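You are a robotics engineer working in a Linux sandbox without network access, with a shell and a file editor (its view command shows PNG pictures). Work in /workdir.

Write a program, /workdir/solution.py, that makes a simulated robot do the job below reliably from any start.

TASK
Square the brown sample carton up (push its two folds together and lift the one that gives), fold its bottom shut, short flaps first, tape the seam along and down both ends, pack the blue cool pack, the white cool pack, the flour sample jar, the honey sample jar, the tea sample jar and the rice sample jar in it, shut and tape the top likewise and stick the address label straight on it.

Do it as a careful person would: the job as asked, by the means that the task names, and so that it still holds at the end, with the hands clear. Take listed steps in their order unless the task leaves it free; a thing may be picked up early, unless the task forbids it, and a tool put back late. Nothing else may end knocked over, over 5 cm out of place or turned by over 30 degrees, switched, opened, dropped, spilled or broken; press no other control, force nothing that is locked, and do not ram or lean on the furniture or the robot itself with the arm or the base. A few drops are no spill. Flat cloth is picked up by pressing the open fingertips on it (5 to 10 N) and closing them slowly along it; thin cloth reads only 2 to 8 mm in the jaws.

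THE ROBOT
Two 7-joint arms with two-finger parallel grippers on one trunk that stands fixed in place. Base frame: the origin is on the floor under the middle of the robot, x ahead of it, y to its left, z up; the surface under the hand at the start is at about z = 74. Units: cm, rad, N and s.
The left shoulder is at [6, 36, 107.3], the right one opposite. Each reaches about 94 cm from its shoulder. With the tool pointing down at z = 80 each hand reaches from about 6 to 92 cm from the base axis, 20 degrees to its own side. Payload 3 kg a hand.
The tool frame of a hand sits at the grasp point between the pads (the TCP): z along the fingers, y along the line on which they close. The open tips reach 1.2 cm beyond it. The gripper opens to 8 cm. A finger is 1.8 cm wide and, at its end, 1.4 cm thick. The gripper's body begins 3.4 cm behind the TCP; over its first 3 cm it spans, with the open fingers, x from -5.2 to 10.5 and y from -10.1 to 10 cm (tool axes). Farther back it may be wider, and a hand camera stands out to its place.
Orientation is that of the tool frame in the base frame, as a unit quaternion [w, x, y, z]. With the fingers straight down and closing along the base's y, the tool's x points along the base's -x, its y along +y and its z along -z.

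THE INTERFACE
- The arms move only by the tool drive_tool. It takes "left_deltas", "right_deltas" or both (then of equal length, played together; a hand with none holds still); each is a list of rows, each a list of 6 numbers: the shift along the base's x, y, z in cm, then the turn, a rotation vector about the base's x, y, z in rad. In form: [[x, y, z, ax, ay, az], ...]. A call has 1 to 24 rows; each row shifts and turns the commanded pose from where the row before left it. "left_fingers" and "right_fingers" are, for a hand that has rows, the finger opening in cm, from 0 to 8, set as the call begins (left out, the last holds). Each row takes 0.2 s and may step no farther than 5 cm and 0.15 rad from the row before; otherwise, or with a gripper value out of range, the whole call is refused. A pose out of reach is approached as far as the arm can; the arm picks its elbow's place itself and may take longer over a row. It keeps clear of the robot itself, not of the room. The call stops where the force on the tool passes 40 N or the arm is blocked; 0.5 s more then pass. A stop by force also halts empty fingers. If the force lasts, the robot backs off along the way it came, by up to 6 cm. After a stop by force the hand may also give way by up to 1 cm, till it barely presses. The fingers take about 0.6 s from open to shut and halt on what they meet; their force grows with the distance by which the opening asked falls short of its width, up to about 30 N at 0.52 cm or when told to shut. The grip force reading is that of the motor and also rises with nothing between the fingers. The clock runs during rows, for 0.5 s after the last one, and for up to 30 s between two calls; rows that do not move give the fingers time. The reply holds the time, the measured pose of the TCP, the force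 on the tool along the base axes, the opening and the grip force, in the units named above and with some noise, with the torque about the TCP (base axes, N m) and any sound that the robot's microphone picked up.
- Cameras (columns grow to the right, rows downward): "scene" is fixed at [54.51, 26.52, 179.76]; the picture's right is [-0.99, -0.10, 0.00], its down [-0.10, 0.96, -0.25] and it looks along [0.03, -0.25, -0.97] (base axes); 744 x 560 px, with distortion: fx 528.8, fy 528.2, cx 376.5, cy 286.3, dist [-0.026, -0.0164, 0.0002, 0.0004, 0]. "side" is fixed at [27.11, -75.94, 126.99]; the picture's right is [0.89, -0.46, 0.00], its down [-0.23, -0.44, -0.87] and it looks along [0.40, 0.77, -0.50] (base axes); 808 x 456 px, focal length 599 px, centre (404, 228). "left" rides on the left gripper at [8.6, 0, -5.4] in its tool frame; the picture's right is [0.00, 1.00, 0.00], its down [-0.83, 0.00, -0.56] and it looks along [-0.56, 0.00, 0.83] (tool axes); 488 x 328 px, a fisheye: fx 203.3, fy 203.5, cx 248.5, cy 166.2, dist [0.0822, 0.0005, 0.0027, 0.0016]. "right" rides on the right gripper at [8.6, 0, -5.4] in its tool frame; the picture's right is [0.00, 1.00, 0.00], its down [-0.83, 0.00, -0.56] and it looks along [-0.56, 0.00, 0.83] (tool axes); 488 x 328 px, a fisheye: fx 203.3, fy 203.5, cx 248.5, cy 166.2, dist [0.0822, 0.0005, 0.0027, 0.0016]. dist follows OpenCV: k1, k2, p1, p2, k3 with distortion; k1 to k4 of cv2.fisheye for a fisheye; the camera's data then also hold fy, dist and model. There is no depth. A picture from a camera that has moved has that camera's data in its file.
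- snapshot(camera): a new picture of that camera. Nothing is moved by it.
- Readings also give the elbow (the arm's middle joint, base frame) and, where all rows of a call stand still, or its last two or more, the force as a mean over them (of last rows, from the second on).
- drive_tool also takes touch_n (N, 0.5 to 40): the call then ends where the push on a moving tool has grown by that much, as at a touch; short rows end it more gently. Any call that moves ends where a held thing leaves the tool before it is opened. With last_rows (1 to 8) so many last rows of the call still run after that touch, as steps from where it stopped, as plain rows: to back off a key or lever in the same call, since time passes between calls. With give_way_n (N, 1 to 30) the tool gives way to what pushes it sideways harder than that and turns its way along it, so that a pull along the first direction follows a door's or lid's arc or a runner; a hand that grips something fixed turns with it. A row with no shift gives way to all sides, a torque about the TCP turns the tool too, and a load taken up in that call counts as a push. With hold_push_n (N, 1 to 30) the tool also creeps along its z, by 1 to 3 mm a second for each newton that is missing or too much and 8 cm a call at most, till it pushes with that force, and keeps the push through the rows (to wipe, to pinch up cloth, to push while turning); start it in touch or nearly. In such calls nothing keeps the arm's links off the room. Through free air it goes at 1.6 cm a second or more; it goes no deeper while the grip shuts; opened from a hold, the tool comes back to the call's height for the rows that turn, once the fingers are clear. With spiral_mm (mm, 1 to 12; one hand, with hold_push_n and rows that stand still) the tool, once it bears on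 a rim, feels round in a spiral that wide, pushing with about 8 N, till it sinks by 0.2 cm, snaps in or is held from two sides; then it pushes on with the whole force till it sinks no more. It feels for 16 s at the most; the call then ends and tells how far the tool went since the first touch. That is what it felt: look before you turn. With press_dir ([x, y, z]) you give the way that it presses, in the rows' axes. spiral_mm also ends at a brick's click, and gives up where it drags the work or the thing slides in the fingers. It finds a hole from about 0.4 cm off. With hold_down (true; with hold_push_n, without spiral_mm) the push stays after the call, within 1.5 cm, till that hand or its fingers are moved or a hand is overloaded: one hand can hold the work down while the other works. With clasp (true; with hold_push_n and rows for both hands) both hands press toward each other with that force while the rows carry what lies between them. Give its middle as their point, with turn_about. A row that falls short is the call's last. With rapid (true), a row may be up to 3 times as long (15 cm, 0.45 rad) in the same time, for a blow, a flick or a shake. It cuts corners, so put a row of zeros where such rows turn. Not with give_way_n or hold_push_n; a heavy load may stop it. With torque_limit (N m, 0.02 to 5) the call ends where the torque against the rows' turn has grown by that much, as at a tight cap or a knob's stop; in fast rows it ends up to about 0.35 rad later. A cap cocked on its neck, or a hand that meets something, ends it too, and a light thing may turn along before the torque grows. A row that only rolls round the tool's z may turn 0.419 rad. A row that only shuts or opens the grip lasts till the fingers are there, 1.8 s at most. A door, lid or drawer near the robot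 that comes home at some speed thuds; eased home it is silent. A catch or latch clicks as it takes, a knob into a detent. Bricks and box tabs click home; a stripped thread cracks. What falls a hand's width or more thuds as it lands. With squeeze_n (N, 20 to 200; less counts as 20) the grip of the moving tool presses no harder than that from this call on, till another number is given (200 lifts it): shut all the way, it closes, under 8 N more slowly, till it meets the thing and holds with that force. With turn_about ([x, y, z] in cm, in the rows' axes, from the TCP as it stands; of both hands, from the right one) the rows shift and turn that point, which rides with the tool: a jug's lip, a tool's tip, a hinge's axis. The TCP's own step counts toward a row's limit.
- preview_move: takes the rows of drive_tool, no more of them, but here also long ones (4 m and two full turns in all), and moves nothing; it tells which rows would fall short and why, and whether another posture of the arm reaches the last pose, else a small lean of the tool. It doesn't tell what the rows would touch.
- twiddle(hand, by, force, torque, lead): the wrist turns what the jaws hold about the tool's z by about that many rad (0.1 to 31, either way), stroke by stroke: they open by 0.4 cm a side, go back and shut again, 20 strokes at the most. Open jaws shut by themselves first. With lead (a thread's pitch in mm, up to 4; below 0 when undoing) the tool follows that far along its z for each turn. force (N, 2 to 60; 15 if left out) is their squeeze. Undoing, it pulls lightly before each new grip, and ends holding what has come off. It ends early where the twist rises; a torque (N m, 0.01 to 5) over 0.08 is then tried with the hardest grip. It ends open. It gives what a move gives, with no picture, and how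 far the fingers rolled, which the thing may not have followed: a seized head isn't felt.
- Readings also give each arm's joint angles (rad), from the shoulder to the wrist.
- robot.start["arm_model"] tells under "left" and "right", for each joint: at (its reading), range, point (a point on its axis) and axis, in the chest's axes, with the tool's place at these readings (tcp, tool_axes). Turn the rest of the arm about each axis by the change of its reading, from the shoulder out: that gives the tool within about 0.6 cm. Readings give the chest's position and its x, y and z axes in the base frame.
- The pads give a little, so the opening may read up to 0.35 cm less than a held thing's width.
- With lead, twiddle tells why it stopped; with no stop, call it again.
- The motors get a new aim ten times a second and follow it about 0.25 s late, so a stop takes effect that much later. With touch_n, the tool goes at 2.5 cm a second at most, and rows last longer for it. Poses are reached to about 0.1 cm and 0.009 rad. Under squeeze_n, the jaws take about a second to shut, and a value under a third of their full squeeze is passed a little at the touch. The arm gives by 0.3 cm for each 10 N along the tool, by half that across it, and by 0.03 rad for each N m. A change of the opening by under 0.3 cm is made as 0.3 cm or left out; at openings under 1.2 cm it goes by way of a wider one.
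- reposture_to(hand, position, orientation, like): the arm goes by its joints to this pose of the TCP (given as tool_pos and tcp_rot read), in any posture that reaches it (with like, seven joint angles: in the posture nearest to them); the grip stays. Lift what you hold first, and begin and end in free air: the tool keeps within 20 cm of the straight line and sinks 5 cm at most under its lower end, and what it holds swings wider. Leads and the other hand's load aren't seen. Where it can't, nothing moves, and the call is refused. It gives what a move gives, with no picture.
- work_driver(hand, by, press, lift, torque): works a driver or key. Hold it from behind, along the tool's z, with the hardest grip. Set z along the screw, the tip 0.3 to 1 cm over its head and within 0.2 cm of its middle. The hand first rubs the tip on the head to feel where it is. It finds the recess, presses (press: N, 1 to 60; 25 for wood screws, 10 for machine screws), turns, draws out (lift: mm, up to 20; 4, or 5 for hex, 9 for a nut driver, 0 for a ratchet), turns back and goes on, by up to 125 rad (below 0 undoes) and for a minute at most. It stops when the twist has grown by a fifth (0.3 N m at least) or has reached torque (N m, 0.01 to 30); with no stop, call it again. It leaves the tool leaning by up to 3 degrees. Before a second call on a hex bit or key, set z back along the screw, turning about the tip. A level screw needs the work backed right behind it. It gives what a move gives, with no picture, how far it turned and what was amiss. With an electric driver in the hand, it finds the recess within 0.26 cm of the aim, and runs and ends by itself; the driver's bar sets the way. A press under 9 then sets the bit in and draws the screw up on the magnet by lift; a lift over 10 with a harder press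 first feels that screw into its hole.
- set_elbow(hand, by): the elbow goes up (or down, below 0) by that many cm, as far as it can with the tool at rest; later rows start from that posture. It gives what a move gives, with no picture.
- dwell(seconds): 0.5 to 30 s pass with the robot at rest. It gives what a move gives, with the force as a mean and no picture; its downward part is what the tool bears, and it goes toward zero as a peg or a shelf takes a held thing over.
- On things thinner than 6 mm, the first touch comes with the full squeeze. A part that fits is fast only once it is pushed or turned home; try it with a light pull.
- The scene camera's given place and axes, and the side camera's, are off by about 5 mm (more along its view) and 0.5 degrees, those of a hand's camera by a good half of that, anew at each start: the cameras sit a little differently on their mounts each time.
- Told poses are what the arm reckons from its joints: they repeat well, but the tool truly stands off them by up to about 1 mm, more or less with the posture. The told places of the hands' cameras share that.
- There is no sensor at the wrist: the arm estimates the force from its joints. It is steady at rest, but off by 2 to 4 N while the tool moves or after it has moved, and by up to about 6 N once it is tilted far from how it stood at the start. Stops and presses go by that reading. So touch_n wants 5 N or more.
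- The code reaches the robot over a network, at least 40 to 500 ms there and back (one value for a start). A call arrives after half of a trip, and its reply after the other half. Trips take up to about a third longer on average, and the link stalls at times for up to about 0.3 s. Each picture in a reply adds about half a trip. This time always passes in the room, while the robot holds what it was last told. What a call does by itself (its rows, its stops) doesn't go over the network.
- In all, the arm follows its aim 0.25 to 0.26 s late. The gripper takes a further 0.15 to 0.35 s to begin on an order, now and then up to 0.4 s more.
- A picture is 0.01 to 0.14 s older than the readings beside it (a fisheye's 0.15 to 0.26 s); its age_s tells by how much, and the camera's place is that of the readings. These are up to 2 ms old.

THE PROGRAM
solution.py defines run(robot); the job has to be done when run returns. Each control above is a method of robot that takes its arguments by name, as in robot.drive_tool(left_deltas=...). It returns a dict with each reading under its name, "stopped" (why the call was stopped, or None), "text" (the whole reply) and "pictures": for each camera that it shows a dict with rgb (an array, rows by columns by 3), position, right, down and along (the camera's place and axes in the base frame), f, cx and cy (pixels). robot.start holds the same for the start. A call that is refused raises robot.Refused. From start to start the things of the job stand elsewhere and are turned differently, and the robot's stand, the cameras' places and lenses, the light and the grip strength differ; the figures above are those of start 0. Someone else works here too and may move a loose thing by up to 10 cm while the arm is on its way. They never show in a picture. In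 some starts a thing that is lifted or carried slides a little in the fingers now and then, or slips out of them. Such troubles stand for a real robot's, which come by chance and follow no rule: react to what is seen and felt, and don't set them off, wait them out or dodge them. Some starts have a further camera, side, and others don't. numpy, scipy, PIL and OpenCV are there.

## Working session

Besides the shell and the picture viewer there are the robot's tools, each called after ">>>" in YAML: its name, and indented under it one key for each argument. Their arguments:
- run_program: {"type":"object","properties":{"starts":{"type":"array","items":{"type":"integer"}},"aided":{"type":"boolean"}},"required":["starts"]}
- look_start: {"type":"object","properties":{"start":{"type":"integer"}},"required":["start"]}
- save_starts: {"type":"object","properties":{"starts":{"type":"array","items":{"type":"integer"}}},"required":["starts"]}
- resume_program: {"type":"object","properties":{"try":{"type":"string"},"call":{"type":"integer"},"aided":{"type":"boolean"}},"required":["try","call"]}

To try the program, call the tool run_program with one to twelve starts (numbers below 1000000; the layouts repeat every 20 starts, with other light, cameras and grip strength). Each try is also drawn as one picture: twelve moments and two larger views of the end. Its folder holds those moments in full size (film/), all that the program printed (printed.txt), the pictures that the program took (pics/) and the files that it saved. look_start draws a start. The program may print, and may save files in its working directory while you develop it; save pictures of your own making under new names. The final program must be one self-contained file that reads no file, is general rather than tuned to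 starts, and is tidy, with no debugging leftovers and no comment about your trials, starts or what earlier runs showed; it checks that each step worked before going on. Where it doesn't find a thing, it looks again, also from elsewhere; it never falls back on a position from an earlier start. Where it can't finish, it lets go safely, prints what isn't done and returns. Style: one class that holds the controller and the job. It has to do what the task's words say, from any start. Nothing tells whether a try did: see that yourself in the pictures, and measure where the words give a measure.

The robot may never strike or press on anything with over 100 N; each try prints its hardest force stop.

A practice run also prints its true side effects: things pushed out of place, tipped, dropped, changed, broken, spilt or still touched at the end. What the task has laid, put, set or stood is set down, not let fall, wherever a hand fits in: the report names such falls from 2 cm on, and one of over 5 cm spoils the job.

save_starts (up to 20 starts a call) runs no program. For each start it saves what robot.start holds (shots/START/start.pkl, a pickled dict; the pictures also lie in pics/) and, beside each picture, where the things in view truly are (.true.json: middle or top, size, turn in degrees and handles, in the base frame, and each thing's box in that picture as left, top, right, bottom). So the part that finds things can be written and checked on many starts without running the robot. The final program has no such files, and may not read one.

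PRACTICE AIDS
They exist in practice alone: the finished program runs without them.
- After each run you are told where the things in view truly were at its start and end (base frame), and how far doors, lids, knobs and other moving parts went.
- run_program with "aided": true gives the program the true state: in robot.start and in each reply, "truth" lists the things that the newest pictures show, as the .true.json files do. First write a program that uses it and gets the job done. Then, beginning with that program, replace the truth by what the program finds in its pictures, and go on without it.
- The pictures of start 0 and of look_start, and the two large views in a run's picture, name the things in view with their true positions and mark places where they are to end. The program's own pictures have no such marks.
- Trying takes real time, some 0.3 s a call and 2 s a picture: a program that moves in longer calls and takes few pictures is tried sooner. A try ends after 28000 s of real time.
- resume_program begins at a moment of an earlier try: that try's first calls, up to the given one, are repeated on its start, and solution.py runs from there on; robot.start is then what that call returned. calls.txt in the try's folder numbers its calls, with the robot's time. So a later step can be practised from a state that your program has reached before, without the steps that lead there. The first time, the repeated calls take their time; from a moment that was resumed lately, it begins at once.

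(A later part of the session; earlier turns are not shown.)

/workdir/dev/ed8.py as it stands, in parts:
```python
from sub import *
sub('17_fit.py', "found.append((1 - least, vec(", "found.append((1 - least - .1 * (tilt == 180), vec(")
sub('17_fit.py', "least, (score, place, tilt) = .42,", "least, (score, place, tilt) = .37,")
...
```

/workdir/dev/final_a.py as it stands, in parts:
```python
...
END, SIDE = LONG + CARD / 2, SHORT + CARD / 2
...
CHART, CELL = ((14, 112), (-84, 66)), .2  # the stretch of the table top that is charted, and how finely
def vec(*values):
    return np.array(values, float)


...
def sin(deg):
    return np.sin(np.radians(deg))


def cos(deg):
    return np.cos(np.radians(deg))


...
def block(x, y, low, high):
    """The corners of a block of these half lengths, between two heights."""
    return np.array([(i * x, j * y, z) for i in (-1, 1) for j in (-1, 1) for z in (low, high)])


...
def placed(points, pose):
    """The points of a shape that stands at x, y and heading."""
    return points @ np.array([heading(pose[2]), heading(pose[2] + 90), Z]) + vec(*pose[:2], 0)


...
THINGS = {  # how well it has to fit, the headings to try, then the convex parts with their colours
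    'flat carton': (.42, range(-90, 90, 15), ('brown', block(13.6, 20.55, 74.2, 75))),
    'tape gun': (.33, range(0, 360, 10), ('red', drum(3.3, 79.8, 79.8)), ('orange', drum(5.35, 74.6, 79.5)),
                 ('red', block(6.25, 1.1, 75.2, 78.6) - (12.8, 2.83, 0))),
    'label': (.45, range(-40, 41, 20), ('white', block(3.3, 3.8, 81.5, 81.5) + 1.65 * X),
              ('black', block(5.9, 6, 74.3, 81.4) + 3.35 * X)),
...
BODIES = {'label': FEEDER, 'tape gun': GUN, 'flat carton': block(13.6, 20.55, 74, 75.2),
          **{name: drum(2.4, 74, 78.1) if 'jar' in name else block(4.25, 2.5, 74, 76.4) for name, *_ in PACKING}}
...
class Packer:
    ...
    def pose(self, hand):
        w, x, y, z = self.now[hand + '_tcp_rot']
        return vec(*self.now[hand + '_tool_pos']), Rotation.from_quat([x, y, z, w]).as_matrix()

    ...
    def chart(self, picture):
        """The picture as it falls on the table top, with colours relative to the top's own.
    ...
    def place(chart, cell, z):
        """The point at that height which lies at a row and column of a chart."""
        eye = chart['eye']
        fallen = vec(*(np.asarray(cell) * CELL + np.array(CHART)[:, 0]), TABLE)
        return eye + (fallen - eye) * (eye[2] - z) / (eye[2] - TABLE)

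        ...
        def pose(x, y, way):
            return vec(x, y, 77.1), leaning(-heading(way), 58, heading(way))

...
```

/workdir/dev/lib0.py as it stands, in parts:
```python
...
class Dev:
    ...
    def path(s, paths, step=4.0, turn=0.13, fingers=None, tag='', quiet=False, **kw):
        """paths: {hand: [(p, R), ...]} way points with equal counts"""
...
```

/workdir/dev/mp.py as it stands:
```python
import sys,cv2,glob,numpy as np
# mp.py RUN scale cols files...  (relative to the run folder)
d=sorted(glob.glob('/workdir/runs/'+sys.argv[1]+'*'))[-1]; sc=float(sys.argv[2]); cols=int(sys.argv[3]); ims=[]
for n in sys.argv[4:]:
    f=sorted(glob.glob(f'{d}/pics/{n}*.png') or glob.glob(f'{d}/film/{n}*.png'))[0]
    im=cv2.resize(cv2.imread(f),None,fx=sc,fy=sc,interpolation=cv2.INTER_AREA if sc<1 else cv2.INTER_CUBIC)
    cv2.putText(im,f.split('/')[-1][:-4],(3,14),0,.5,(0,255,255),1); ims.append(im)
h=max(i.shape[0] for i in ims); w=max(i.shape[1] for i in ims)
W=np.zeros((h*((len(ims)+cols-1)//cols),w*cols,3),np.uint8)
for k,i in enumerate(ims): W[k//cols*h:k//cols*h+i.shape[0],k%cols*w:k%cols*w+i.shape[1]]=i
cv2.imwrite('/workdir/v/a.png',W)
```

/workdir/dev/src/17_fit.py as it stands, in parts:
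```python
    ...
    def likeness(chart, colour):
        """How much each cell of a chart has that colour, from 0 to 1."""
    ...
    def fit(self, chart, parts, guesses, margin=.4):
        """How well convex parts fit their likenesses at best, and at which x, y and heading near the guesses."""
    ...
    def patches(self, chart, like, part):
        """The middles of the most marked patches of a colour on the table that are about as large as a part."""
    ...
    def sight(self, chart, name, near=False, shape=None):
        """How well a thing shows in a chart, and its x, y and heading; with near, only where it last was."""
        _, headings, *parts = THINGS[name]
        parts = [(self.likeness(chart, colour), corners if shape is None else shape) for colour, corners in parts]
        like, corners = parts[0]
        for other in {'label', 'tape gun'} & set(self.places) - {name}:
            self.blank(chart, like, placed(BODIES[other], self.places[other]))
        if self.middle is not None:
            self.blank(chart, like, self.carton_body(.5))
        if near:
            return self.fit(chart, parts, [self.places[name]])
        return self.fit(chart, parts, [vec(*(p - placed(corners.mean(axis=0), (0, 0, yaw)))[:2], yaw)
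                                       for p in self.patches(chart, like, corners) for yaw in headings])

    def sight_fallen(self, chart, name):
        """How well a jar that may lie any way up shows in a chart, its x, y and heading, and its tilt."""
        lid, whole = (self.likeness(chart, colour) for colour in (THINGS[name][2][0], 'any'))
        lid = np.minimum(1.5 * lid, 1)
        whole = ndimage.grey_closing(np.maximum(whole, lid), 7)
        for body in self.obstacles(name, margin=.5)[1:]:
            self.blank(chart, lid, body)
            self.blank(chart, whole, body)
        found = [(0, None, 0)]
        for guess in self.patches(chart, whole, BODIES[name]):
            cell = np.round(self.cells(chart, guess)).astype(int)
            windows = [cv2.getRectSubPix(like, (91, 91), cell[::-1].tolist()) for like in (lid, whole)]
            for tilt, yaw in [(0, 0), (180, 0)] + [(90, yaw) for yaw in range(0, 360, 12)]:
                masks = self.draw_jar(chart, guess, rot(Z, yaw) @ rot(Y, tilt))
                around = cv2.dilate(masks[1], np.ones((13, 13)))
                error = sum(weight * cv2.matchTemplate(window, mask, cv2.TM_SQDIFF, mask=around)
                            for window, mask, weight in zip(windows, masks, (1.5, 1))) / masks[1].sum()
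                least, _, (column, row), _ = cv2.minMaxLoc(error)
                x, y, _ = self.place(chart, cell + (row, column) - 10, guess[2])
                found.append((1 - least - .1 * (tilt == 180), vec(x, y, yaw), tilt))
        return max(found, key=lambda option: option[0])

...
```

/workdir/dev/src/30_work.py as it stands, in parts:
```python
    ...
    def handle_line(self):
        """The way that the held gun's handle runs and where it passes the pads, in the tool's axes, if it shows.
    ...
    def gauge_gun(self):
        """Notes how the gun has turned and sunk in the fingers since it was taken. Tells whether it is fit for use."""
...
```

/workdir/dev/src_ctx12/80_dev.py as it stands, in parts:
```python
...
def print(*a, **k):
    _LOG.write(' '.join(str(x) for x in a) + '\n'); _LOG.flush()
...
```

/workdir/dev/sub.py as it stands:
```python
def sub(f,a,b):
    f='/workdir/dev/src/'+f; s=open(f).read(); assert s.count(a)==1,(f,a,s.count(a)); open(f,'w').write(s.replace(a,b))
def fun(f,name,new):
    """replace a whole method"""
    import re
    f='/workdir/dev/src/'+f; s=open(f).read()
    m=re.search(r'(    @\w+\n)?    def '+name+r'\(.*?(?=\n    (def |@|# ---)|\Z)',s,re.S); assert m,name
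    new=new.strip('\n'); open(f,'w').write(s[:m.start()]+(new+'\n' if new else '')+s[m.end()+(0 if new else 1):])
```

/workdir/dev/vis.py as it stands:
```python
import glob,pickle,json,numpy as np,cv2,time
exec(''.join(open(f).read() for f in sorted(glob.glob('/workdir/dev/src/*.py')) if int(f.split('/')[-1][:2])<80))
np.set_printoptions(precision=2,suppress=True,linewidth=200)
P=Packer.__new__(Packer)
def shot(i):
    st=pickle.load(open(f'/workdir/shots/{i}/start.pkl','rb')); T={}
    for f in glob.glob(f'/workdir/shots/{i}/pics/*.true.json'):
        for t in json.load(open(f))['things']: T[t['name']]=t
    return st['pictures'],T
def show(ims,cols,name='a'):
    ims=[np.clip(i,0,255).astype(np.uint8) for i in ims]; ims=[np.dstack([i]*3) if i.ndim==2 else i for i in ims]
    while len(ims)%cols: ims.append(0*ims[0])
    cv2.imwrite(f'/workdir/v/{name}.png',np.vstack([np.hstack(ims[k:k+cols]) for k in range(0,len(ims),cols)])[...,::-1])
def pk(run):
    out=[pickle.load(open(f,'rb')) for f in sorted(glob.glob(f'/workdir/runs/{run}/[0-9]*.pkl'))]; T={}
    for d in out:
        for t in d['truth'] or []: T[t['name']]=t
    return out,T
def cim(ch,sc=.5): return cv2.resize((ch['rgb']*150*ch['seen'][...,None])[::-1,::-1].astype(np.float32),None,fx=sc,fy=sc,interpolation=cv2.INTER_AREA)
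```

View /workdir/v/a.png

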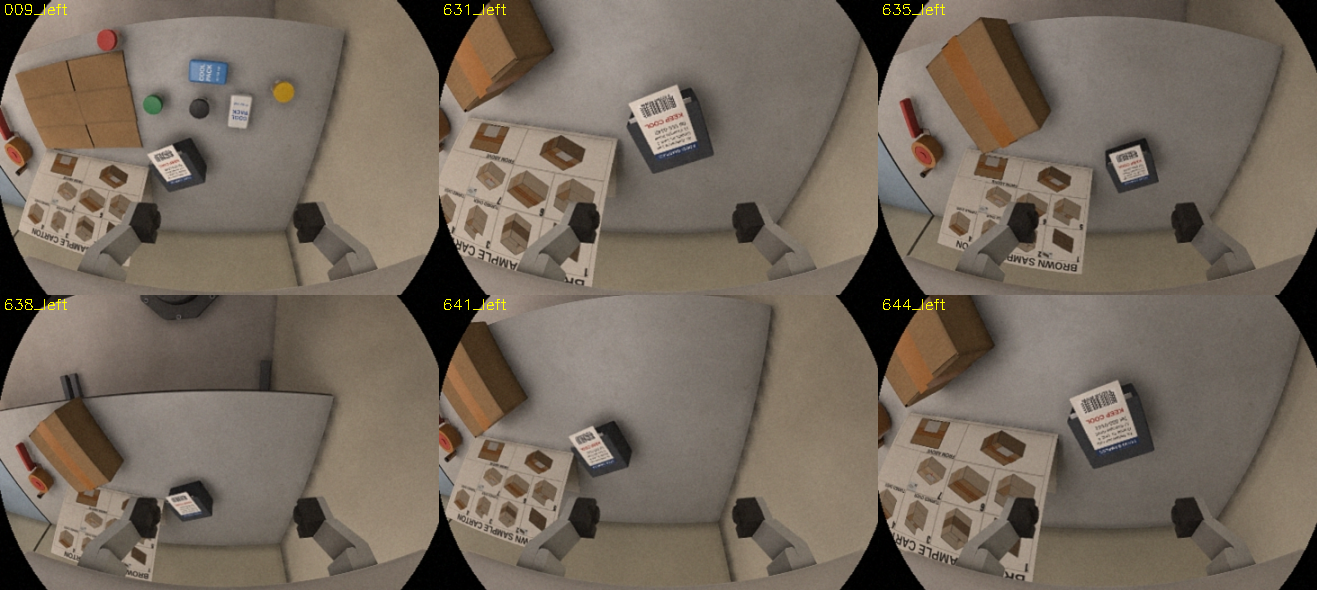

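```bash
cd /workdir/dev; cat >> vis.py <<'EOF'
def png(run,n):
    f=sorted(glob.glob(f'/workdir/runs/{run}*/pics/{n}*.png'))[0]; d=json.load(open(f[:-3]+'json')); d['rgb']=np.ascontiguousarray(cv2.imread(f)[...,::-1]); return d
EOF
cat > /tmp/l1.py <<'EOF'
import sys; sys.path.insert(0,'/workdir/dev')
from vis import *
P.edge,P.wall,P.back=45,62,75; P.middle=vec(58,-20,74); P.yaw=20; P.places={'label':vec(78.3,12,22)}
ims=[]
for n in '631 635 641 644'.split():
    ch=P.chart(png('072_start140',n+'_left'))
    print(n,P.sight(ch,'label'),P.sight(ch,'label',True))
    for c,corners in THINGS['label'][2:]:
        like=P.likeness(ch,c); print('  ',c,P.fit(ch,[(like,corners)],[vec(78.3,12,22)]))
    print('  patches',P.patches(ch,P.likeness(ch,'white'),THINGS['label'][2][1]))
    w=(slice(240,440),slice(380,580))
    ims+=[ch['rgb'][w]*120*ch['seen'][w][...,None],P.likeness(ch,'white')[w]*255,P.likeness(ch,'black')[w]*255]
show(ims,6)
EOF
python3 /tmp/l1.py
```

```text
631 (np.float64(0.052695492282509804), array([84.12, 51.92, 53.6 ])) (np.float64(0.6551478427389394), array([78.41, 12.11, 21.25]))
   white (np.float64(0.7864265441894531), array([78.45, 12.09, 21.41]))
   black (np.float64(0.5516043023748712), array([78.35, 12.13, 21.52]))
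  patches [array([75.6, 52.9, 81.5]), array([86.46, 53.53, 81.5 ]), array([61.64,  0.16, 81.5 ]), array([ 73.74, -19.7 ,  81.5 ]), array([69.4 ,  1.71, 81.5 ]), array([72.81, -1.7 , 81.5 ])]
635 (np.float64(0.14083229943972048), array([47.17, -5.73, 20.71])) (np.float64(0.6745113964091842), array([78.51, 12.13, 21.33]))
   white (np.float64(0.7458624632462211), array([78.62, 12.06, 21.57]))
   black (np.float64(0.6138707232731645), array([78.35, 12.24, 20.55]))
  patches [array([53.55, 50.8 , 81.5 ]), array([90.93, 52.79, 81.5 ]), array([48.25, -5.44, 81.5 ]), array([70.09, 52.13, 81.5 ]), array([82.99, 52.46, 81.5 ]), array([73.39, -6.76, 81.5 ])]
641 (np.float64(0.0962489198780421), array([87.31, 55.66, 13.48])) (np.float64(0.5620928015760196), array([78.39, 11.8 , 22.87]))
   white (np.float64(0.8217498115871263), array([78.39, 11.84, 21.62]))
   black (np.float64(0.33999524491556576), array([78.36, 11.74, 23.29]))
  patches [array([46.28, 53.82, 81.5 ]), array([87.98, 54.82, 81.5 ]), array([80.04, 54.49, 81.5 ]), array([53.56, 54.16, 81.5 ]), array([67.79, 54.49, 81.5 ]), array([73.75, 54.49, 81.5 ])]
644 (np.float64(0.06262913004805645), array([83.47, 50.66, 32.2 ])) (np.float64(0.6601982617913622), array([78.35, 12.08, 21.33]))
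   white (np.float64(0.7780489357568885), array([78.42, 12.06, 21.76]))
   black (np.float64(0.5472300668780723), array([78.24, 12.09, 21.22]))
  patches [array([76.22, 53.52, 81.5 ]), array([83.98, 51.96, 81.5 ]), array([61.63,  0.12, 81.5 ]), array([ 73.74, -19.75,  81.5 ]), array([69.39,  1.67, 81.5 ]), array([72.81, -2.05, 81.5 ])]
```

View /workdir/v/a.png

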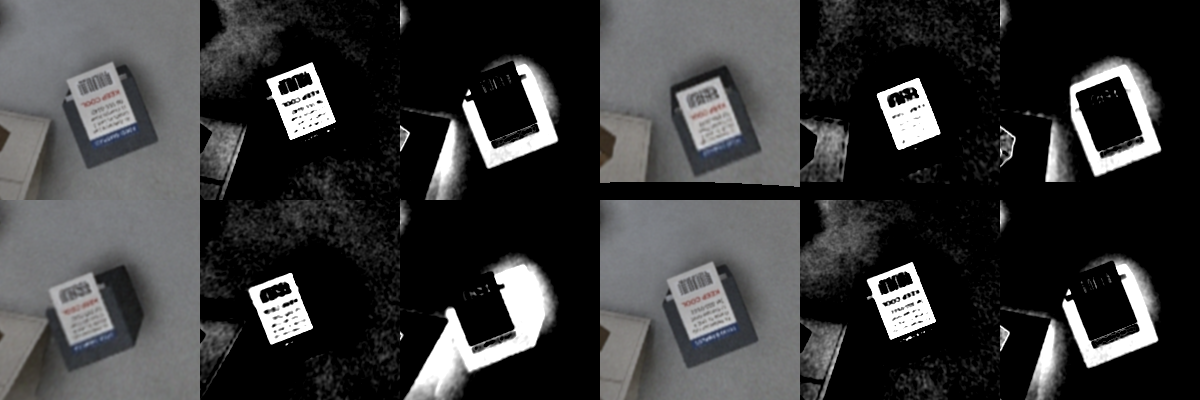

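```bash
cd /workdir/dev; python3 - <<'EOF'
import sys; sys.path.insert(0,'/workdir/dev')
from sub import sub, fun
fun('17_fit.py','patches','''
    def patches(self, chart, like, part, name):
        """The middles of the most marked patches of a colour that are about as large as a part and may be that thing."""
        def likely(p):
            close = name in self.places and np.linalg.norm(p[:2] - self.places[name][:2]) < 13
            return self.edge + 1 < p[0] < 95 and p[1] < self.wall and (p[0] < self.back or p[1] > 15 or close)

        small, radius = like[::2, ::2], np.ptp(part[:, :2], axis=0).mean() / 2
        inner, outer = (cv2.GaussianBlur(small, (0, 0), k * radius / CELL / 2) for k in (.5, 1.1))
        relief = inner - outer
        peaks = np.argwhere((relief == ndimage.maximum_filter(relief, int(radius / CELL / 2))) & (relief > .06))
        places = [self.place(chart, 2 * peak, part[:, 2].mean()) for peak in peaks[np.argsort(-relief[tuple(peaks.T)])]]
        return list(filter(likely, places))[:6]
''')
sub('17_fit.py','''"""The middles of the most marked patches of a colour that are about as large as a part and may be that thing."""''','''"""The middles of the most marked patches of a colour that are as large as a part of that thing."""''')
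sub('17_fit.py','''        if near:
            return self.fit(chart, parts, [self.places[name]])
        return self.fit(chart, parts, [vec(*(p - placed(corners.mean(axis=0), (0, 0, yaw)))[:2], yaw)
                                       for p in self.patches(chart, like, corners) for yaw in headings])
''','''        guesses = [self.places[name]] if name in self.places else []
        if not near:
            guesses += [vec(*(p - placed(corners.mean(axis=0), (0, 0, yaw)))[:2], yaw)
                        for p in self.patches(chart, like, corners, name) for yaw in headings]
        return self.fit(chart, parts, guesses)
''')
sub('17_fit.py','self.patches(chart, whole, BODIES[name])','self.patches(chart, whole, BODIES[name], name)')
EOF
sed -i "s/THINGS\['label'\]\[2\]\[1\]))/THINGS['label'][2][1],'label'))/; s/vec(78.3,12,22)}/vec(74,20,0)}/" /tmp/l1.py; python3 /tmp/l1.py | grep -v '^  '; sed -n '170,330p' /workdir/runs/072_start150/calls.txt | awk '{printf "%s:%s:%s ",$1,$2,substr($4,1,2)}'; python3 mp.py 072_start150 0.9 3 185 200 225 250 254 270 294 318 323
```

```text
631 (np.float64(0.6583747988607684), array([78.43, 12.11, 21.45])) (np.float64(0.10680891551771979), array([72.56, 20.49, 21.38]))
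635 (np.float64(0.66678929261211), array([78.47, 12.15, 20.66])) (np.float64(0.11414197417074916), array([74.73, 21.69, 19.19]))
641 (np.float64(0.5769103859635163), array([78.33, 11.89, 21.8 ])) (np.float64(0.10498351686844921), array([73.67, 20.62, 21.83]))
644 (np.float64(0.6600799812966875), array([78.38, 12.1 , 21.17])) (np.float64(0.10499576852070194), array([73.61, 20.93, 20.99]))
170:311.3:dr 171:312.4:dr 172:313.6:dr 173:314.8:dr 174:315.9:dr 175:317.1:dr 176:318.3:dr 177:319.5:dr 178:320.7:dr 179:321.8:dr 180:323.0:dr 181:324.1:dr 182:326.1:dr 183:327.3:dr 184:328.4:dr 185:329.6:dr 186:331.5:dr 187:332.7:dr 188:333.9:dr 189:335.0:dr 190:337.2:dr 191:337.2:sn 192:338.4:dr 193:339.6:dr 194:340.8:dr 195:341.9:dr 196:343.1:dr 197:346.0:dr 198:348.6:dw 199:351.6:dr 200:352.9:dr 201:353.9:dr 202:354.6:dr 203:355.8:dr 204:359.2:re 205:361.3:dr 206:365.1:dr 207:367.0:dr 208:368.6:dr 209:370.0:dr 210:371.5:re 211:374.1:re 212:375.6:re 213:376.9:dr 214:377.0:sn 215:379.4:dr 216:382.0:dr 217:383.9:dr 218:384.0:sn 219:385.2:dr 220:390.3:dr 221:394.1:dr 222:396.6:dr 223:397.6:dr 224:398.6:dr 225:399.5:dr 226:400.5:dr 227:401.4:dr 228:402.4:dr 229:403.4:dr 230:404.3:dr 231:409.5:dr 232:409.5:sn 233:410.9:dr 234:412.3:dr 235:413.5:dr 236:414.6:dr 237:415.8:dr 238:416.9:dr 239:418.1:dr 240:419.2:dr 241:420.4:dr 242:421.6:dr 243:422.7:dr 244:423.9:dr 245:425.1:dr 246:427.0:dr 247:428.2:dr 248:429.3:dr 249:430.5:dr 250:432.4:dr 251:433.6:dr 252:434.8:dr 253:435.9:dr 254:438.1:dr 255:438.1:sn 256:439.3:dr 257:440.5:dr 258:441.7:dr 259:442.8:dr 260:444.0:dr 261:446.9:dr 262:449.5:dw 263:452.4:dr 264:453.8:dr 265:454.8:dr 266:455.5:dr 267:456.7:dr 268:460.0:re 269:462.2:dr 270:465.9:dr 271:467.5:dr 272:469.1:dr 273:470.4:dr 274:472.0:re 275:474.7:re 276:476.3:re 277:477.7:dr 278:477.8:sn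 279:480.2:dr 280:482.8:dr 281:484.5:dr 282:484.6:sn 283:485.8:dr 284:490.9:dr 285:494.7:dr 286:497.3:dr 287:498.2:dr 288:499.2:dr 289:500.1:dr 290:501.1:dr 291:502.1:dr 292:503.0:dr 293:504.0:dr 294:504.9:dr 295:510.1:dr 296:510.1:sn 297:511.6:dr 298:512.9:dr 299:514.1:dr 300:515.2:dr 301:516.4:dr 302:517.6:dr 303:518.7:dr 304:519.9:dr 305:521.0:dr 306:522.2:dr 307:523.4:dr 308:524.5:dr 309:525.7:dr 310:527.6:dr 311:528.8:dr 312:530.0:dr 313:531.9:dr 314:533.1:dr 315:535.2:dr 316:535.3:sn 317:536.5:dr 318:537.6:dr 319:538.8:dr 320:540.0:dr 321:541.1:dr 322:542.3:dr 323:543.5:dr 324:546.4:dr 325:547.6:dr 326:552.1:dr 327:553.0:dr 328:554.0:dr 329:555.0:dr 330:555.9:dr 
```

View /workdir/v/a.png

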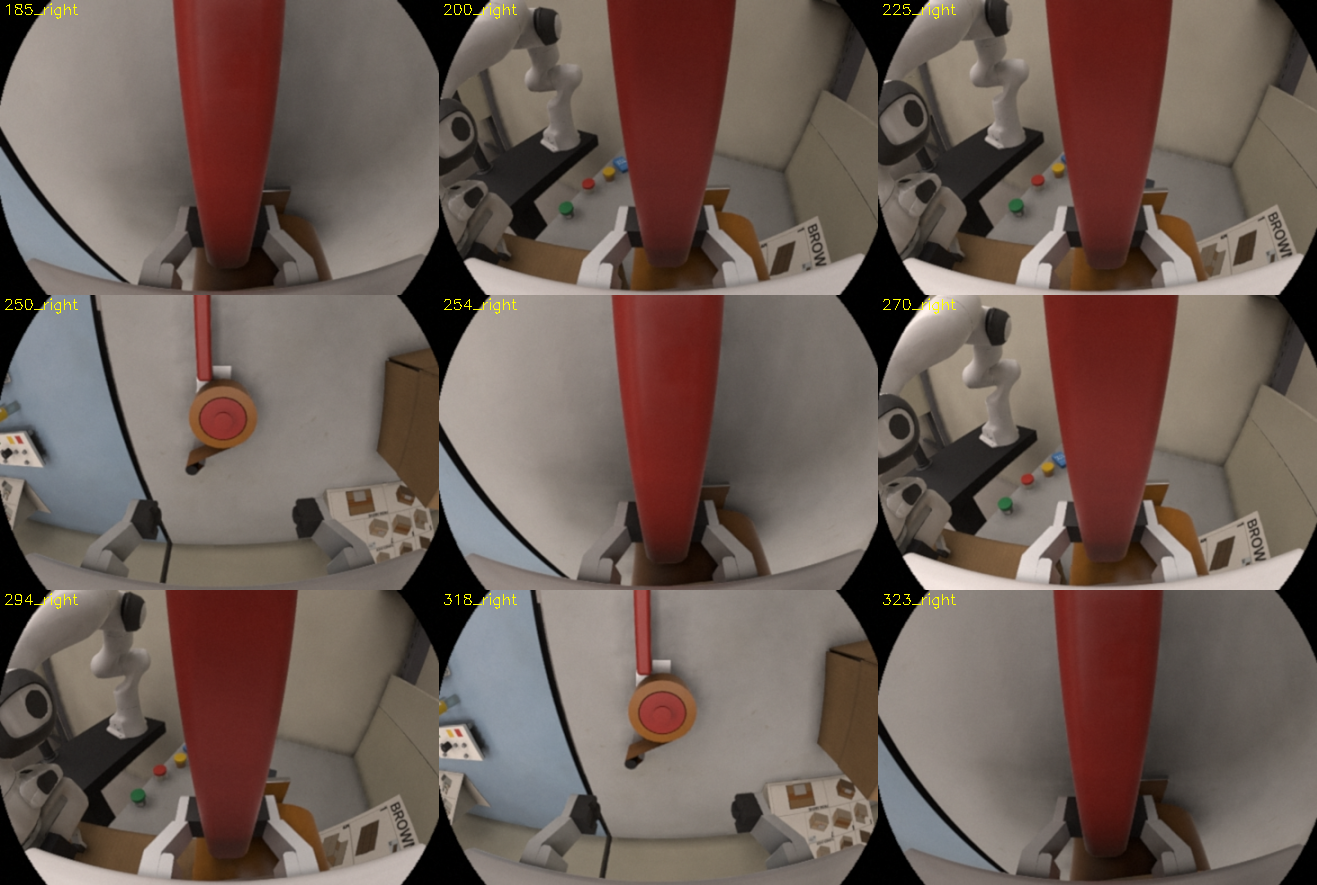

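```bash
cd /workdir/dev; ./b notruth budget=300 until=tape
```

```text
(no output)
```

>>> run_program:
  starts: [150]
  aided: true

```text
start 150: the program ran to its end; ended at 422 s after 241 calls; force stops 0; side effects: none; picture: runs/073_start150/film.png
truly, at the start (base frame, cm): brown sample carton middle [61.0, -2.9, 74.2], turned -97.0 degrees; blue cool pack middle [42.1, 32.5, 75.2], turned 62.0 degrees; brown sample carton inside top [56.6, -2.3, 82.8], turned -97.0 degrees; white cool pack middle [57.5, 37.9, 75.2], turned 21.0 degrees; flour sample jar middle [38.2, 15.4, 76.0], turned -163.0 degrees; honey sample jar middle [41.3, 24.0, 76.0], turned 158.0 degrees; tea sample jar middle [38.4, 3.3, 76.0], turned 17.0 degrees; rice sample jar middle [58.4, 23.1, 76.0], turned -74.0 degrees; address label middle [67.0, 21.5, 81.5], turned -90.0 degrees; brown sample carton back wall middle [58.9, -19.7, 75.2], turned to 178.0 degrees (shut 90.0, open 0.0); brown sample carton back top flap middle [68.2, -20.9, 75.2], turned to 0.0 degrees (shut 90.0, open 0.0); brown sample carton right wall middle [58.4, -23.2, 74.5], turned to 2.0 degrees (shut 90.0, open 0.0); brown sample carton left wall middle [61.4, 0.6, 74.9], turned to 2.0 degrees (shut 90.0, open 0.0); brown sample carton back bottom flap middle [49.6, -18.6, 75.2], turned to 0.0 degrees (shut 90.0, open 0.0); brown sample carton front top flap middle [70.3, -4.0, 74.2], turned to 0.0 degrees (shut 90.0, open 0.0); brown sample carton right top flap middle [67.4, -24.3, 74.5], turned to -0.0 degrees (shut 90.0, open 0.0)
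truly, at the end (base frame, cm): brown sample carton middle [54.0, -11.1, 87.6], turned -160.0 degrees; blue cool pack middle [42.1, 32.5, 75.2], turned 62.0 degrees; brown sample carton inside top [57.0, -19.2, 92.1], turned -160.0 degrees; white cool pack middle [57.5, 37.9, 75.2], turned 21.0 degrees; flour sample jar middle [38.2, 15.4, 76.0], turned -163.0 degrees; honey sample jar middle [41.3, 24.0, 76.0], turned 158.0 degrees; tea sample jar middle [38.4, 3.3, 76.0], turned 17.0 degrees; rice sample jar middle [58.4, 23.1, 76.0], turned -74.0 degrees; address label middle [67.0, 21.5, 81.5], turned -90.0 degrees; brown sample carton right bottom flap middle [49.7, -21.9, 92.3], turned to 89.9 degrees (shut 90.0, open 0.0); brown sample carton back bottom flap middle [58.6, -23.3, 92.7], turned to 90.1 degrees (shut 90.0, open 0.0); brown sample carton back wall middle [60.1, -27.3, 87.6], turned to 89.6 degrees (shut 90.0, open 0.0); brown sample carton right wall middle [45.6, -23.4, 87.6], turned to 90.4 degrees (shut 90.0, open 0.0); brown sample carton front bottom flap middle [55.5, -15.1, 92.7], turned to 90.2 degrees (shut 90.0, open 0.0); red tape gun middle [55.9, -64.3, 76.9], turned 0.0 degrees; label feeder middle [69.6, 21.5, 77.7], turned -90.0 degrees
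truly, parts that move: brown sample carton back wall turns from 90 (shut) to 0 (open) degrees: 178 at the start, 45 to 178 on the way, 89.6 at the end; brown sample carton back top flap turns from 90 (shut) to 0 (open) degrees: 0 at the start, 0 to 1.2 on the way, 1.1 at the end; brown sample carton right wall turns from 90 (shut) to 0 (open) degrees: 2 at the start, 2 to 135 on the way, 90.4 at the end; brown sample carton left wall turns from 90 (shut) to 0 (open) degrees: 2 at the start, 2 to 135 on the way, 90.4 at the end; brown sample carton back bottom flap turns from 90 (shut) to 0 (open) degrees: 0 at the start, 0 to 90.3 on the way, 90.1 at the end; brown sample carton front top flap turns from 90 (shut) to 0 (open) degrees: 0 at the start, 0 to 1 on the way, 0.5 at the end; brown sample carton right top flap turns from 90 (shut) to 0 (open) degrees: -0 at the start, -0 to -0 on the way, -0 at the end; brown sample carton right bottom flap turns from 90 (shut) to 0 (open) degrees: -0 at the start, -0 to 147.1 on the way, 89.9 at the end
```

```bash
cd /workdir/dev; L=/workdir/runs/073_start150/log.txt; grep -n 'note\|box off\|==\|Mishap' $L | cut -c1-170 | tail -32; awk '/== tape/,0' $L | sed -n '12,62p' | cut -c1-190; paste <(awk '{print $1,$2,$4}' /workdir/runs/072_start150/calls.txt) <(awk '{print $1,$2,$4}' /workdir/runs/073_start150/calls.txt) | sed -n '55,170p' | awk '$3!=$6 || NR%15==0' | head -30
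```

```text
116:   note angle 126.84558708318096
118:   note angle 129.0614028252675
120:   note angle 131.04151027321922
122:   note angle 133.6387108487454
124:   note angle 135.10246633559376
134:   note carton 0.49 [0.13 0.88 0.34] true [-4.3 -0.7  0. ]
136:   box off [-0.7  4.3  0. ] [ 54. -26.]
137:== stand at call 110 qL [ 0.2 -0.4  0.   2.4  0.   1.1  0.2] qR [-0.3 -0.4  0.   2.4  0.   1.1 -0.3]
147:   box off [-0.1  0.1  0. ] [ 54. -20.]
148:== standc at call 119 qL [0.3 0.3 0.1 1.9 1.6 1.3 1.7] qR [-0.3  0.4 -0.2  1.9  1.2  1.9  1.6]
155:   note carton 0.57 [ 0.06  0.01 -1.46] true [-0.1 -0.1  0. ]
157:   box off [-0.1  0.1  0. ] [ 54. -20.]
158:== bottom at call 128 qL [ 0.2 -0.4  0.   2.4  0.   1.1  0.2] qR [-0.3 -0.4 -0.   2.4 -0.   1.1 -0.3]
163:   note short [2.4 1.9 5.6]
176:   box off [-0.1 -0.2  0. ] [ 57.   -18.95]
177:== tape at call 144 qL [0.6 0.  0.1 2.3 1.  0.4 0.2] qR [-0.1  0.3 -0.1  1.8  0.6  1.5 -0.7]
182:   note spot tape gun 0.59 [ 59.7 -63.4  -0.2] None err [ 0.4 -0.1 -0.2] 
199:   note gauge [ 0.06 10.11  0.05] -0.22395357767042912
212:   note roll -4.5 1.8 heard: rip 4.6
215:   note roll -2.7 0.2 heard: rip 4.1
217:   note roll -1 0.0 heard: rip 4.7
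219:   note gauge [ 0.06  9.74 -0.06] -0.2980054616826828
226:   note roll 1.5 0.8 heard: rip 8.1
239:   note rips top 8 0.4
241:   note gauge [ 0.08 10.01  0.79] -0.30054583240359856
248:   note roll -1 0.8 heard: rip 3.4
251:   note roll -2.8 0.2 heard: rip 2.7
256:   note roll -4.6 0.6  2.8
270:   note spot tape gun 0.59 [ 59.9 -63.3  -0.4] None err [ 0.4 -0.  -0.4] 
278:   note carton 0.63 [ 0.   -0.32  0.13] true [ 0.  -0.3  0. ]
280:   note strip [2.02 1.97 1.87 1.76 1.67 1.67 1.74 1.58 1.54 1.55 1.48 1.46]
281:   box off [-0.1 -0.2  0. ] [ 57.   -18.95]
[156] 289s tape L[49.4,-21.7,101.1] F[2,-1,0] w6.0 C[54.0,-11.1,87.6]y-160t90 G[-3.4,1.7,0.7]t90 fb=50 kb=50 lb=88 rb=89
[157] 291s tape L[49.4,-21.8,94.7] F[2,-2,9] w5.9 C[54.0,-11.1,87.6]y-160t90 G[-3.4,1.7,0.7]t90 fb=85 kb=85 lb=90 rb=90
[158] 292s tape L[49.4,-21.8,94.5] F[2,-1,10] w5.9 C[54.0,-11.1,87.6]y-160t90 G[-3.4,1.7,0.7]t90 fb=87 kb=87 lb=90 rb=90
[159] 293s tape L[49.4,-21.8,94.3] F[1,-1,10] w5.9 C[54.0,-11.1,87.6]y-160t90 G[-3.4,1.7,0.7]t90 fb=89 kb=89 lb=90 rb=90
[160] 294s tape L[49.4,-21.8,94.2] F[1,0,11] w5.9 C[54.0,-11.1,87.6]y-160t90 G[-3.4,1.7,0.7]t90 fb=90 kb=90 lb=90 rb=90
[161] 295s tape L[49.4,-21.8,94.2] F[1,0,13] w5.9 C[54.0,-11.1,87.6]y-160t90 G[-3.4,1.7,0.7]t90 fb=90 kb=90 lb=90 rb=90
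[162] 296s tape L[49.4,-21.8,94.2] F[0,0,16] w5.9 C[54.0,-11.1,87.6]y-160t90 G[-3.4,1.7,0.7]t90 fb=90 kb=90 lb=90 rb=90
[163] 297s tape L[49.4,-21.8,94.2] F[0,0,16] w5.9 C[54.0,-11.1,87.6]y-160t90 G[-3.4,1.7,0.7]t90 fb=90 kb=90 lb=90 rb=90
[164] 298s tape L[49.4,-21.8,94.2] F[1,-1,17] w5.9 C[54.0,-11.2,87.6]y-160t90 G[-3.4,1.7,0.7]t90 fb=90 kb=90 lb=90 rb=90
[165] 299s tape L[49.4,-21.8,94.2] F[1,-1,18] w5.9 C[54.0,-11.2,87.6]y-160t90 G[-3.4,1.7,0.7]t90 fb=90 kb=90 lb=90 rb=90
[166] 304s tape R[74.2,-12.7,115.1] F[1,-2,0] w2.2g21 C[54.0,-11.1,87.6]y-160t90 G[-3.4,1.7,0.7]t100 fb=90 kb=90 lb=90 rb=90
   note gauge [ 0.06 10.11  0.05] -0.22395357767042912
[168] 306s tape R[73.5,-12.7,106.6] F[-4,0,0] w2.2g21 C[54.0,-11.1,87.6]y-160t90 G[-3.4,1.7,0.7]t90 fb=90 kb=90 lb=90 rb=90
[169] 307s tape R[72.5,-13.1,106.6] F[-2,0,-1] w2.2g21 C[54.0,-11.1,87.6]y-160t90 G[-3.4,1.7,0.7]t90 fb=90 kb=90 lb=90 rb=90
[170] 308s tape R[72.4,-13.2,106.5] F[0,0,-1] w2.2g21 C[54.0,-11.1,87.6]y-160t90 G[-3.4,1.8,0.7]t90 fb=90 kb=90 lb=90 rb=90
[171] 310s tape R[72.1,-13.2,106.6] F[1,0,1] w2.2g21 C[54.0,-11.1,87.6]y-160t90 G[-3.3,1.7,0.7]t90 fb=90 kb=90 lb=90 rb=90
[172] 311s tape R[72.0,-13.3,106.6] F[0,2,-2] w2.2g21 C[54.0,-11.1,87.6]y-160t90 G[-3.4,1.8,0.7]t90 fb=90 kb=90 lb=90 rb=90
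[173] 312s tape R[71.7,-13.4,106.6] F[0,1,-1] w2.2g22 C[54.0,-11.1,87.6]y-160t90 G[-3.3,1.7,0.7]t90 fb=90 kb=90 lb=90 rb=90
[174] 313s tape R[71.6,-13.4,106.6] F[1,0,-1] w2.2g21 C[54.0,-11.1,87.6]y-160t90 G[-3.4,1.8,0.7]t90 fb=90 kb=90 lb=90 rb=90
[175] 314s tape R[71.4,-13.5,106.6] F[1,2,0] w2.2g21 C[54.0,-11.1,87.6]y-160t90 G[-3.4,1.8,0.7]t90 fb=90 kb=90 lb=90 rb=90
[176] 315s tape R[71.2,-13.5,106.6] F[3,2,-3] w2.2g21 C[54.0,-11.1,87.6]y-160t90 G[-3.3,1.7,0.7]t90 fb=90 kb=90 lb=90 rb=90
[177] 316s tape R[71.0,-13.6,106.5] F[4,2,-2] w2.2g21 C[54.0,-11.1,87.6]y-160t90 G[-3.4,1.8,0.7]t90 fb=90 kb=90 lb=90 rb=90
[178] 318s tape R[70.9,-13.7,106.6] F[5,0,-1] w2.2g21 C[54.0,-11.1,87.6]y-160t90 G[-3.4,1.8,0.7]t90 fb=90 kb=90 lb=90 rb=90
[179] 319s tape R[70.7,-13.8,106.6] F[3,2,0] w2.2g21 C[54.0,-11.1,87.6]y-160t90 G[-3.4,1.9,0.7]t90 fb=90 kb=90 lb=90 rb=90 | ~rip
   note roll -4.5 1.8 heard: rip 4.6
[180] 321s tape R[70.6,-13.9,108.3] F[2,3,-1] w2.2g21 C[54.0,-11.1,87.6]y-160t90 G[-3.3,1.9,0.7]t90 fb=90 kb=90 lb=90 rb=90
[181] 322s tape R[70.4,-13.9,108.4] F[2,3,1] w2.3g21 C[54.0,-11.1,87.6]y-160t90 G[-3.4,1.9,0.8]t90 fb=90 kb=90 lb=90 rb=90 | ~rip
   note roll -2.7 0.2 heard: rip 4.1
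[182] 324s tape R[70.3,-14.0,110.0] F[2,3,-1] w2.3g21 C[54.0,-11.1,87.7]y-160t90 G[-3.3,2.0,0.7]t90 fb=90 kb=90 lb=90 rb=90 | ~rip
   note roll -1 0.0 heard: rip 4.7
[183] 326s tape R[70.2,-13.9,112.9] F[-2,2,-2] w2.2g21 C[54.0,-11.1,87.6]y-160t90 G[-3.5,1.8,0.8]t90 fb=90 kb=90 lb=90 rb=90
   note gauge [ 0.06  9.74 -0.06] -0.2980054616826828
[185] 328s tape R[69.6,-14.2,112.7] F[-1,-1,-2] w2.2g21 C[54.0,-11.1,87.6]y-160t90 G[-3.5,1.8,0.7]t90 fb=90 kb=90 lb=90 rb=90
[186] 329s tape R[69.6,-14.2,112.6] F[-1,0,0] w2.2g21 C[54.0,-11.1,87.6]y-160t90 G[-3.5,1.7,0.7]t90 fb=90 kb=90 lb=90 rb=90
[187] 330s tape R[69.7,-14.2,112.3] F[-1,2,0] w2.2g22 C[54.0,-11.1,87.6]y-160t90 G[-3.5,1.7,0.7]t90 fb=90 kb=90 lb=90 rb=90
[188] 331s tape R[69.7,-14.1,112.2] F[-2,1,1] w2.2g21 C[54.0,-11.1,87.6]y-160t90 G[-3.5,1.7,0.7]t90 fb=90 kb=90 lb=90 rb=90
[189] 332s tape R[69.6,-14.1,112.0] F[-2,0,0] w2.2g21 C[54.0,-11.1,87.6]y-160t90 G[-3.5,1.8,0.7]t90 fb=90 kb=90 lb=90 rb=90
[190] 333s tape R[69.7,-14.1,111.9] F[-1,-1,6] w2.2g21 C[54.0,-11.1,87.6]y-160t90 G[-3.5,1.7,0.7]t90 fb=90 kb=90 lb=90 rb=90 | ~rip
   note roll 1.5 0.8 heard: rip 8.1
[191] 336s tape R[63.7,-16.3,111.9] F[2,3,14] w2.2g21 C[54.0,-11.1,87.6]y-160t90 G[-3.5,1.8,0.7]t90 fb=90 kb=90 lb=90 rb=90 | ~rip,rip
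[192] 338s tape L[49.4,-21.6,95.0] F[2,0,0] w6.0 C[54.0,-11.1,87.6]y-160t90 G[-3.5,1.8,0.7]t90 fb=90 kb=90 lb=90 rb=90
[193] 342s tape L[54.4,-11.7,94.7] F[0,0,-1] w8.0 C[54.0,-11.1,87.6]y-160t90 G[-3.6,1.8,0.7]t90 fb=90 kb=90 lb=90 lw=90 rb=90
[194] 343s tape L[54.4,-11.8,94.4] F[1,0,0] w8.0 C[54.0,-11.1,87.6]y-160t90 G[-3.6,1.8,0.7]t90 fb=90 kb=90 lb=90 lw=90 rb=90
[195] 344s tape L[54.4,-11.8,94.3] F[0,0,4] w8.0 C[54.0,-11.1,87.6]y-160t90 G[-3.5,1.7,0.8]t90 fb=90 kb=90 lb=90 lw=90 rb=90
[196] 345s tape L[54.4,-11.8,94.2] F[0,-1,8] w8.0 C[54.0,-11.1,87.6]y-160t90 G[-3.5,1.8,0.8]t90 fb=90 kb=90 lb=90 lw=90 rb=90
[197] 346s tape L[54.4,-11.8,94.2] F[0,-1,10] w8.0 C[54.0,-11.1,87.6]y-160t90 G[-3.5,1.7,0.8]t90 fb=90 kb=90 lb=90 lw=90 rb=90
[198] 347s tape L[54.4,-11.8,94.2] F[0,0,12] w8.0 C[54.0,-11.1,87.6]y-160t90 G[-3.5,1.7,0.8]t90 fb=90 kb=90 lb=90 lw=90 rb=90
[199] 348s tape L[54.4,-11.8,94.2] F[-1,0,13] w8.0 C[54.0,-11.1,87.6]y-160t90 G[-3.5,1.7,0.8]t90 fb=90 kb=90 lb=90 lw=90 rb=90
[200] 349s tape L[54.4,-11.8,94.2] F[-1,0,15] w8.0 C[54.0,-11.1,87.6]y-160t90 G[-3.6,1.7,0.7]t90 fb=90 kb=90 lb=90 lw=90 rb=90
[201] 354s tape R[42.6,-24.0,109.0] F[0,0,5] w2.3g21 C[54.0,-11.2,87.6]y-160t90 G[-3.3,2.0,0.7]t90 fb=90 kb=90 lb=90 lw=90 rb=90 | ~rip,rip,rip
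[202] 356s tape R[34.8,-26.9,107.0] F[-1,2,4] w2.3g21 C[54.0,-11.2,87.6]y-160t90 G[-3.3,2.0,0.7]t90 fb=90 kb=90 lb=90 lw=90 rb=90 | ~rip,rip
69 105.5 drive_tool	69 102.0 drive_tool
84 124.7 drive_tool	84 123.7 drive_tool
99 140.8 drive_tool	99 153.8 dwell
100 157.4 dwell	100 156.5 drive_tool
102 162.1 drive_tool	102 160.0 reposture_to
103 164.4 reposture_to	103 161.0 drive_tool
104 165.4 drive_tool	104 162.7 reposture_to
105 167.1 reposture_to	105 163.8 drive_tool
106 168.2 drive_tool	106 163.9 snapshot
107 168.3 snapshot	107 168.8 reposture_to
108 173.2 reposture_to	108 169.9 drive_tool
109 174.3 drive_tool	109 170.0 snapshot
110 174.4 snapshot	110 175.4 reposture_to
111 179.8 reposture_to	111 179.5 drive_tool
114 186.4 drive_tool	114 183.6 drive_tool
121 198.0 drive_tool	121 196.9 reposture_to
123 203.9 reposture_to	123 201.6 drive_tool
124 205.7 drive_tool	124 201.7 snapshot
125 205.8 snapshot	125 206.6 reposture_to
126 210.8 reposture_to	126 207.8 drive_tool
127 211.9 drive_tool	127 207.8 snapshot
128 212.0 snapshot	128 213.0 reposture_to
129 217.1 reposture_to	129 216.3 drive_tool
131 225.3 drive_tool	131 232.7 dwell
132 236.9 dwell	132 236.4 drive_tool
134 241.4 drive_tool	134 238.8 reposture_to
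135 243.2 reposture_to	135 242.0 drive_tool
143 265.6 drive_tool	143 264.3 dwell
144 269.2 dwell	144 266.7 drive_tool
146 272.5 drive_tool	146 269.5 reposture_to
```

```bash
cd /workdir/dev; cat > /tmp/g1.py <<'EOF'
import sys; sys.path.insert(0,'/workdir/dev')
from vis import *
def toolpose(pic):
    C=np.array([pic['right'],pic['down'],pic['along']]).T; a=np.radians(34.1)
    M=np.array([[0,1,0],[-np.cos(a),0,-np.sin(a)],[-np.sin(a),0,np.cos(a)]]).T
    A=C@M.T; return np.array(pic['position'])-A@vec(8.6,0,-5.4),A
run=sys.argv[1]
P.note=lambda *a: print('   ',*a)
for grp in sys.argv[2].split('/'):
    for k,n in enumerate(grp.split(',')):
        pic=png(run,n+'_right'); pose=toolpose(pic); P.picture=lambda c: pic; P.pose=lambda h: pose
        if k==0: P.gun_taken,P.gun_turn,P.gun_sunk=P.handle_line(),np.eye(3),0; print(n,'taken',P.gun_taken,pose[0])
        else: print(n,pose[0],P.gauge_gun())
P.edge,P.wall,P.back=30,55,75
for n in sys.argv[3].split(','):
    ch=P.chart(png(run,n+'_right'))
    g=[vec(57+i,-19+j,20) for i in range(-24,9,3) for j in range(-12,9,3)]
    print(n,P.fit(ch,[(P.likeness(ch,'brown'),block(END,SIDE,74,93.5))],g))
EOF
python3 /tmp/g1.py 072_start150 185,200,225/254,270,294/323,338,358/400,413,437 180,250,318,395,476; grep -h 'roll -4.5' /workdir/runs/06[89]*/log.txt | awk '{print $4}' | sort | uniq -c | tr '\n' ' '; echo; for f in /workdir/runs/06[5-9]*/log.txt; do grep -h 'note gauge\|roll -4.5' $f | grep -B1 'roll -4.5' | grep -v '^--' | paste - - | awk '{gsub(/\[|\]/," "); if ($4*$4>9) print}' | cut -c1-140; done; python3 - <<'EOF'
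import cv2,numpy as np
d='/workdir/runs/072_start150/'
ims=[cv2.resize(cv2.imread(d+f'pics/{n}_right.png')[70:220,170:320],None,fx=2,fy=2,interpolation=cv2.INTER_CUBIC) for n in (180,250,318,395)]
f=[cv2.resize(cv2.imread(d+'film/'+n)[20:420,340:740],(400,400)) for n in ('06_328s.png','07_456s.png','08_629s.png')]
cv2.imwrite('/workdir/v/a.png',np.vstack([np.hstack(ims),np.hstack(f)]))
EOF
```

```text
185 taken (array([ 1.  , -0.01, -0.03]), array([ 0.  ,  0.18, -1.05])) [ 52.29 -65.93  76.85]
    gauge [0.03 2.7  0.25] -0.08360717873713708
200 [ 74.05 -12.83 114.92] True
    gauge [0.03 2.47 0.17] -0.0672423251889116
225 [ 70.04 -14.33 112.71] True
254 taken (array([ 1.  , -0.01, -0.03]), array([ 0.  ,  0.18, -1.04])) [ 52.57 -65.99  76.84]
    gauge [0.04 3.7  0.3 ] -0.10988534136971295
270 [ 74.05 -12.74 114.93] True
    gauge [0.03 3.02 0.19] -0.12700665312365644
294 [ 69.99 -14.25 112.7 ] True
323 taken (array([ 1.  , -0.01, -0.03]), array([ 0.  ,  0.19, -0.94])) [ 52.99 -66.13  76.9 ]
    gauge [0.01 0.55 0.06] -0.05383666799393183
338 [ 74.07 -12.76 114.97] True
    gauge [ 0.    0.59 -0.02] -0.020285346168742335
358 [ 70.07 -14.3  112.84] True
400 taken (array([ 1.  , -0.01, -0.03]), array([ 0.  ,  0.19, -1.02])) [ 53.95 -66.23  76.85]
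    gauge [ 0.02  3.23 -0.02] -0.111532644642937
413 [ 74.14 -12.79 114.95] True
    gauge [0.02 3.02 0.06] -0.12347868990203503
437 [ 70.12 -14.23 112.81] True
180 (np.float64(0.21670852601528168), array([ 56.77, -18.96,  22.62]))
250 (np.float64(0.23207448422908783), array([ 56.08, -19.15,  20.96]))
318 (np.float64(0.25140145421028137), array([ 55.58, -19.34,  20.05]))
395 (np.float64(0.10188715159893036), array([ 37.11, -26.31,  23.33]))
476 (np.float64(0.04761612415313721), array([ 37.4 , -26.63,  17.76]))
      3 0.4       1 0.8       7 1.0      23 1.2       8 1.4       2 1.6       2 1.8       3 2.0 
   note gauge  0.03 6.61 0.34  -0.24642886967856925	   note roll -4.5 1.6 heard: rip 3.6
   note gauge  -0.04  7.32  0.06  -0.2859000459959279	   note roll -4.5 1.4 heard: rip 4.6
   note gauge  0.04 8.81 0.4   -0.26585882724748133	   note roll -4.5 1.6 heard: rip 4.5
   note gauge  -0.05  7.76  0.07  -0.24444927249233062	   note roll -4.5 1.8 heard: rip 4.1
   note gauge  0.05 8.22 0.58  -0.27346658257828016	   note roll -4.5 2.0 heard: rip 2.9
   note gauge  -0.03  9.78 -0.05  -0.259557675508132	   note roll -4.5 2.0 heard: rip 5.2
   note gauge  0.04 9.77 0.45  -0.21463691215957892	   note roll -4.5 2.0  3.5
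   note gauge  -0.02  7.97 -0.15  -0.3514378973132206	   note roll -4.5 1.8 heard: rip 3.6
```

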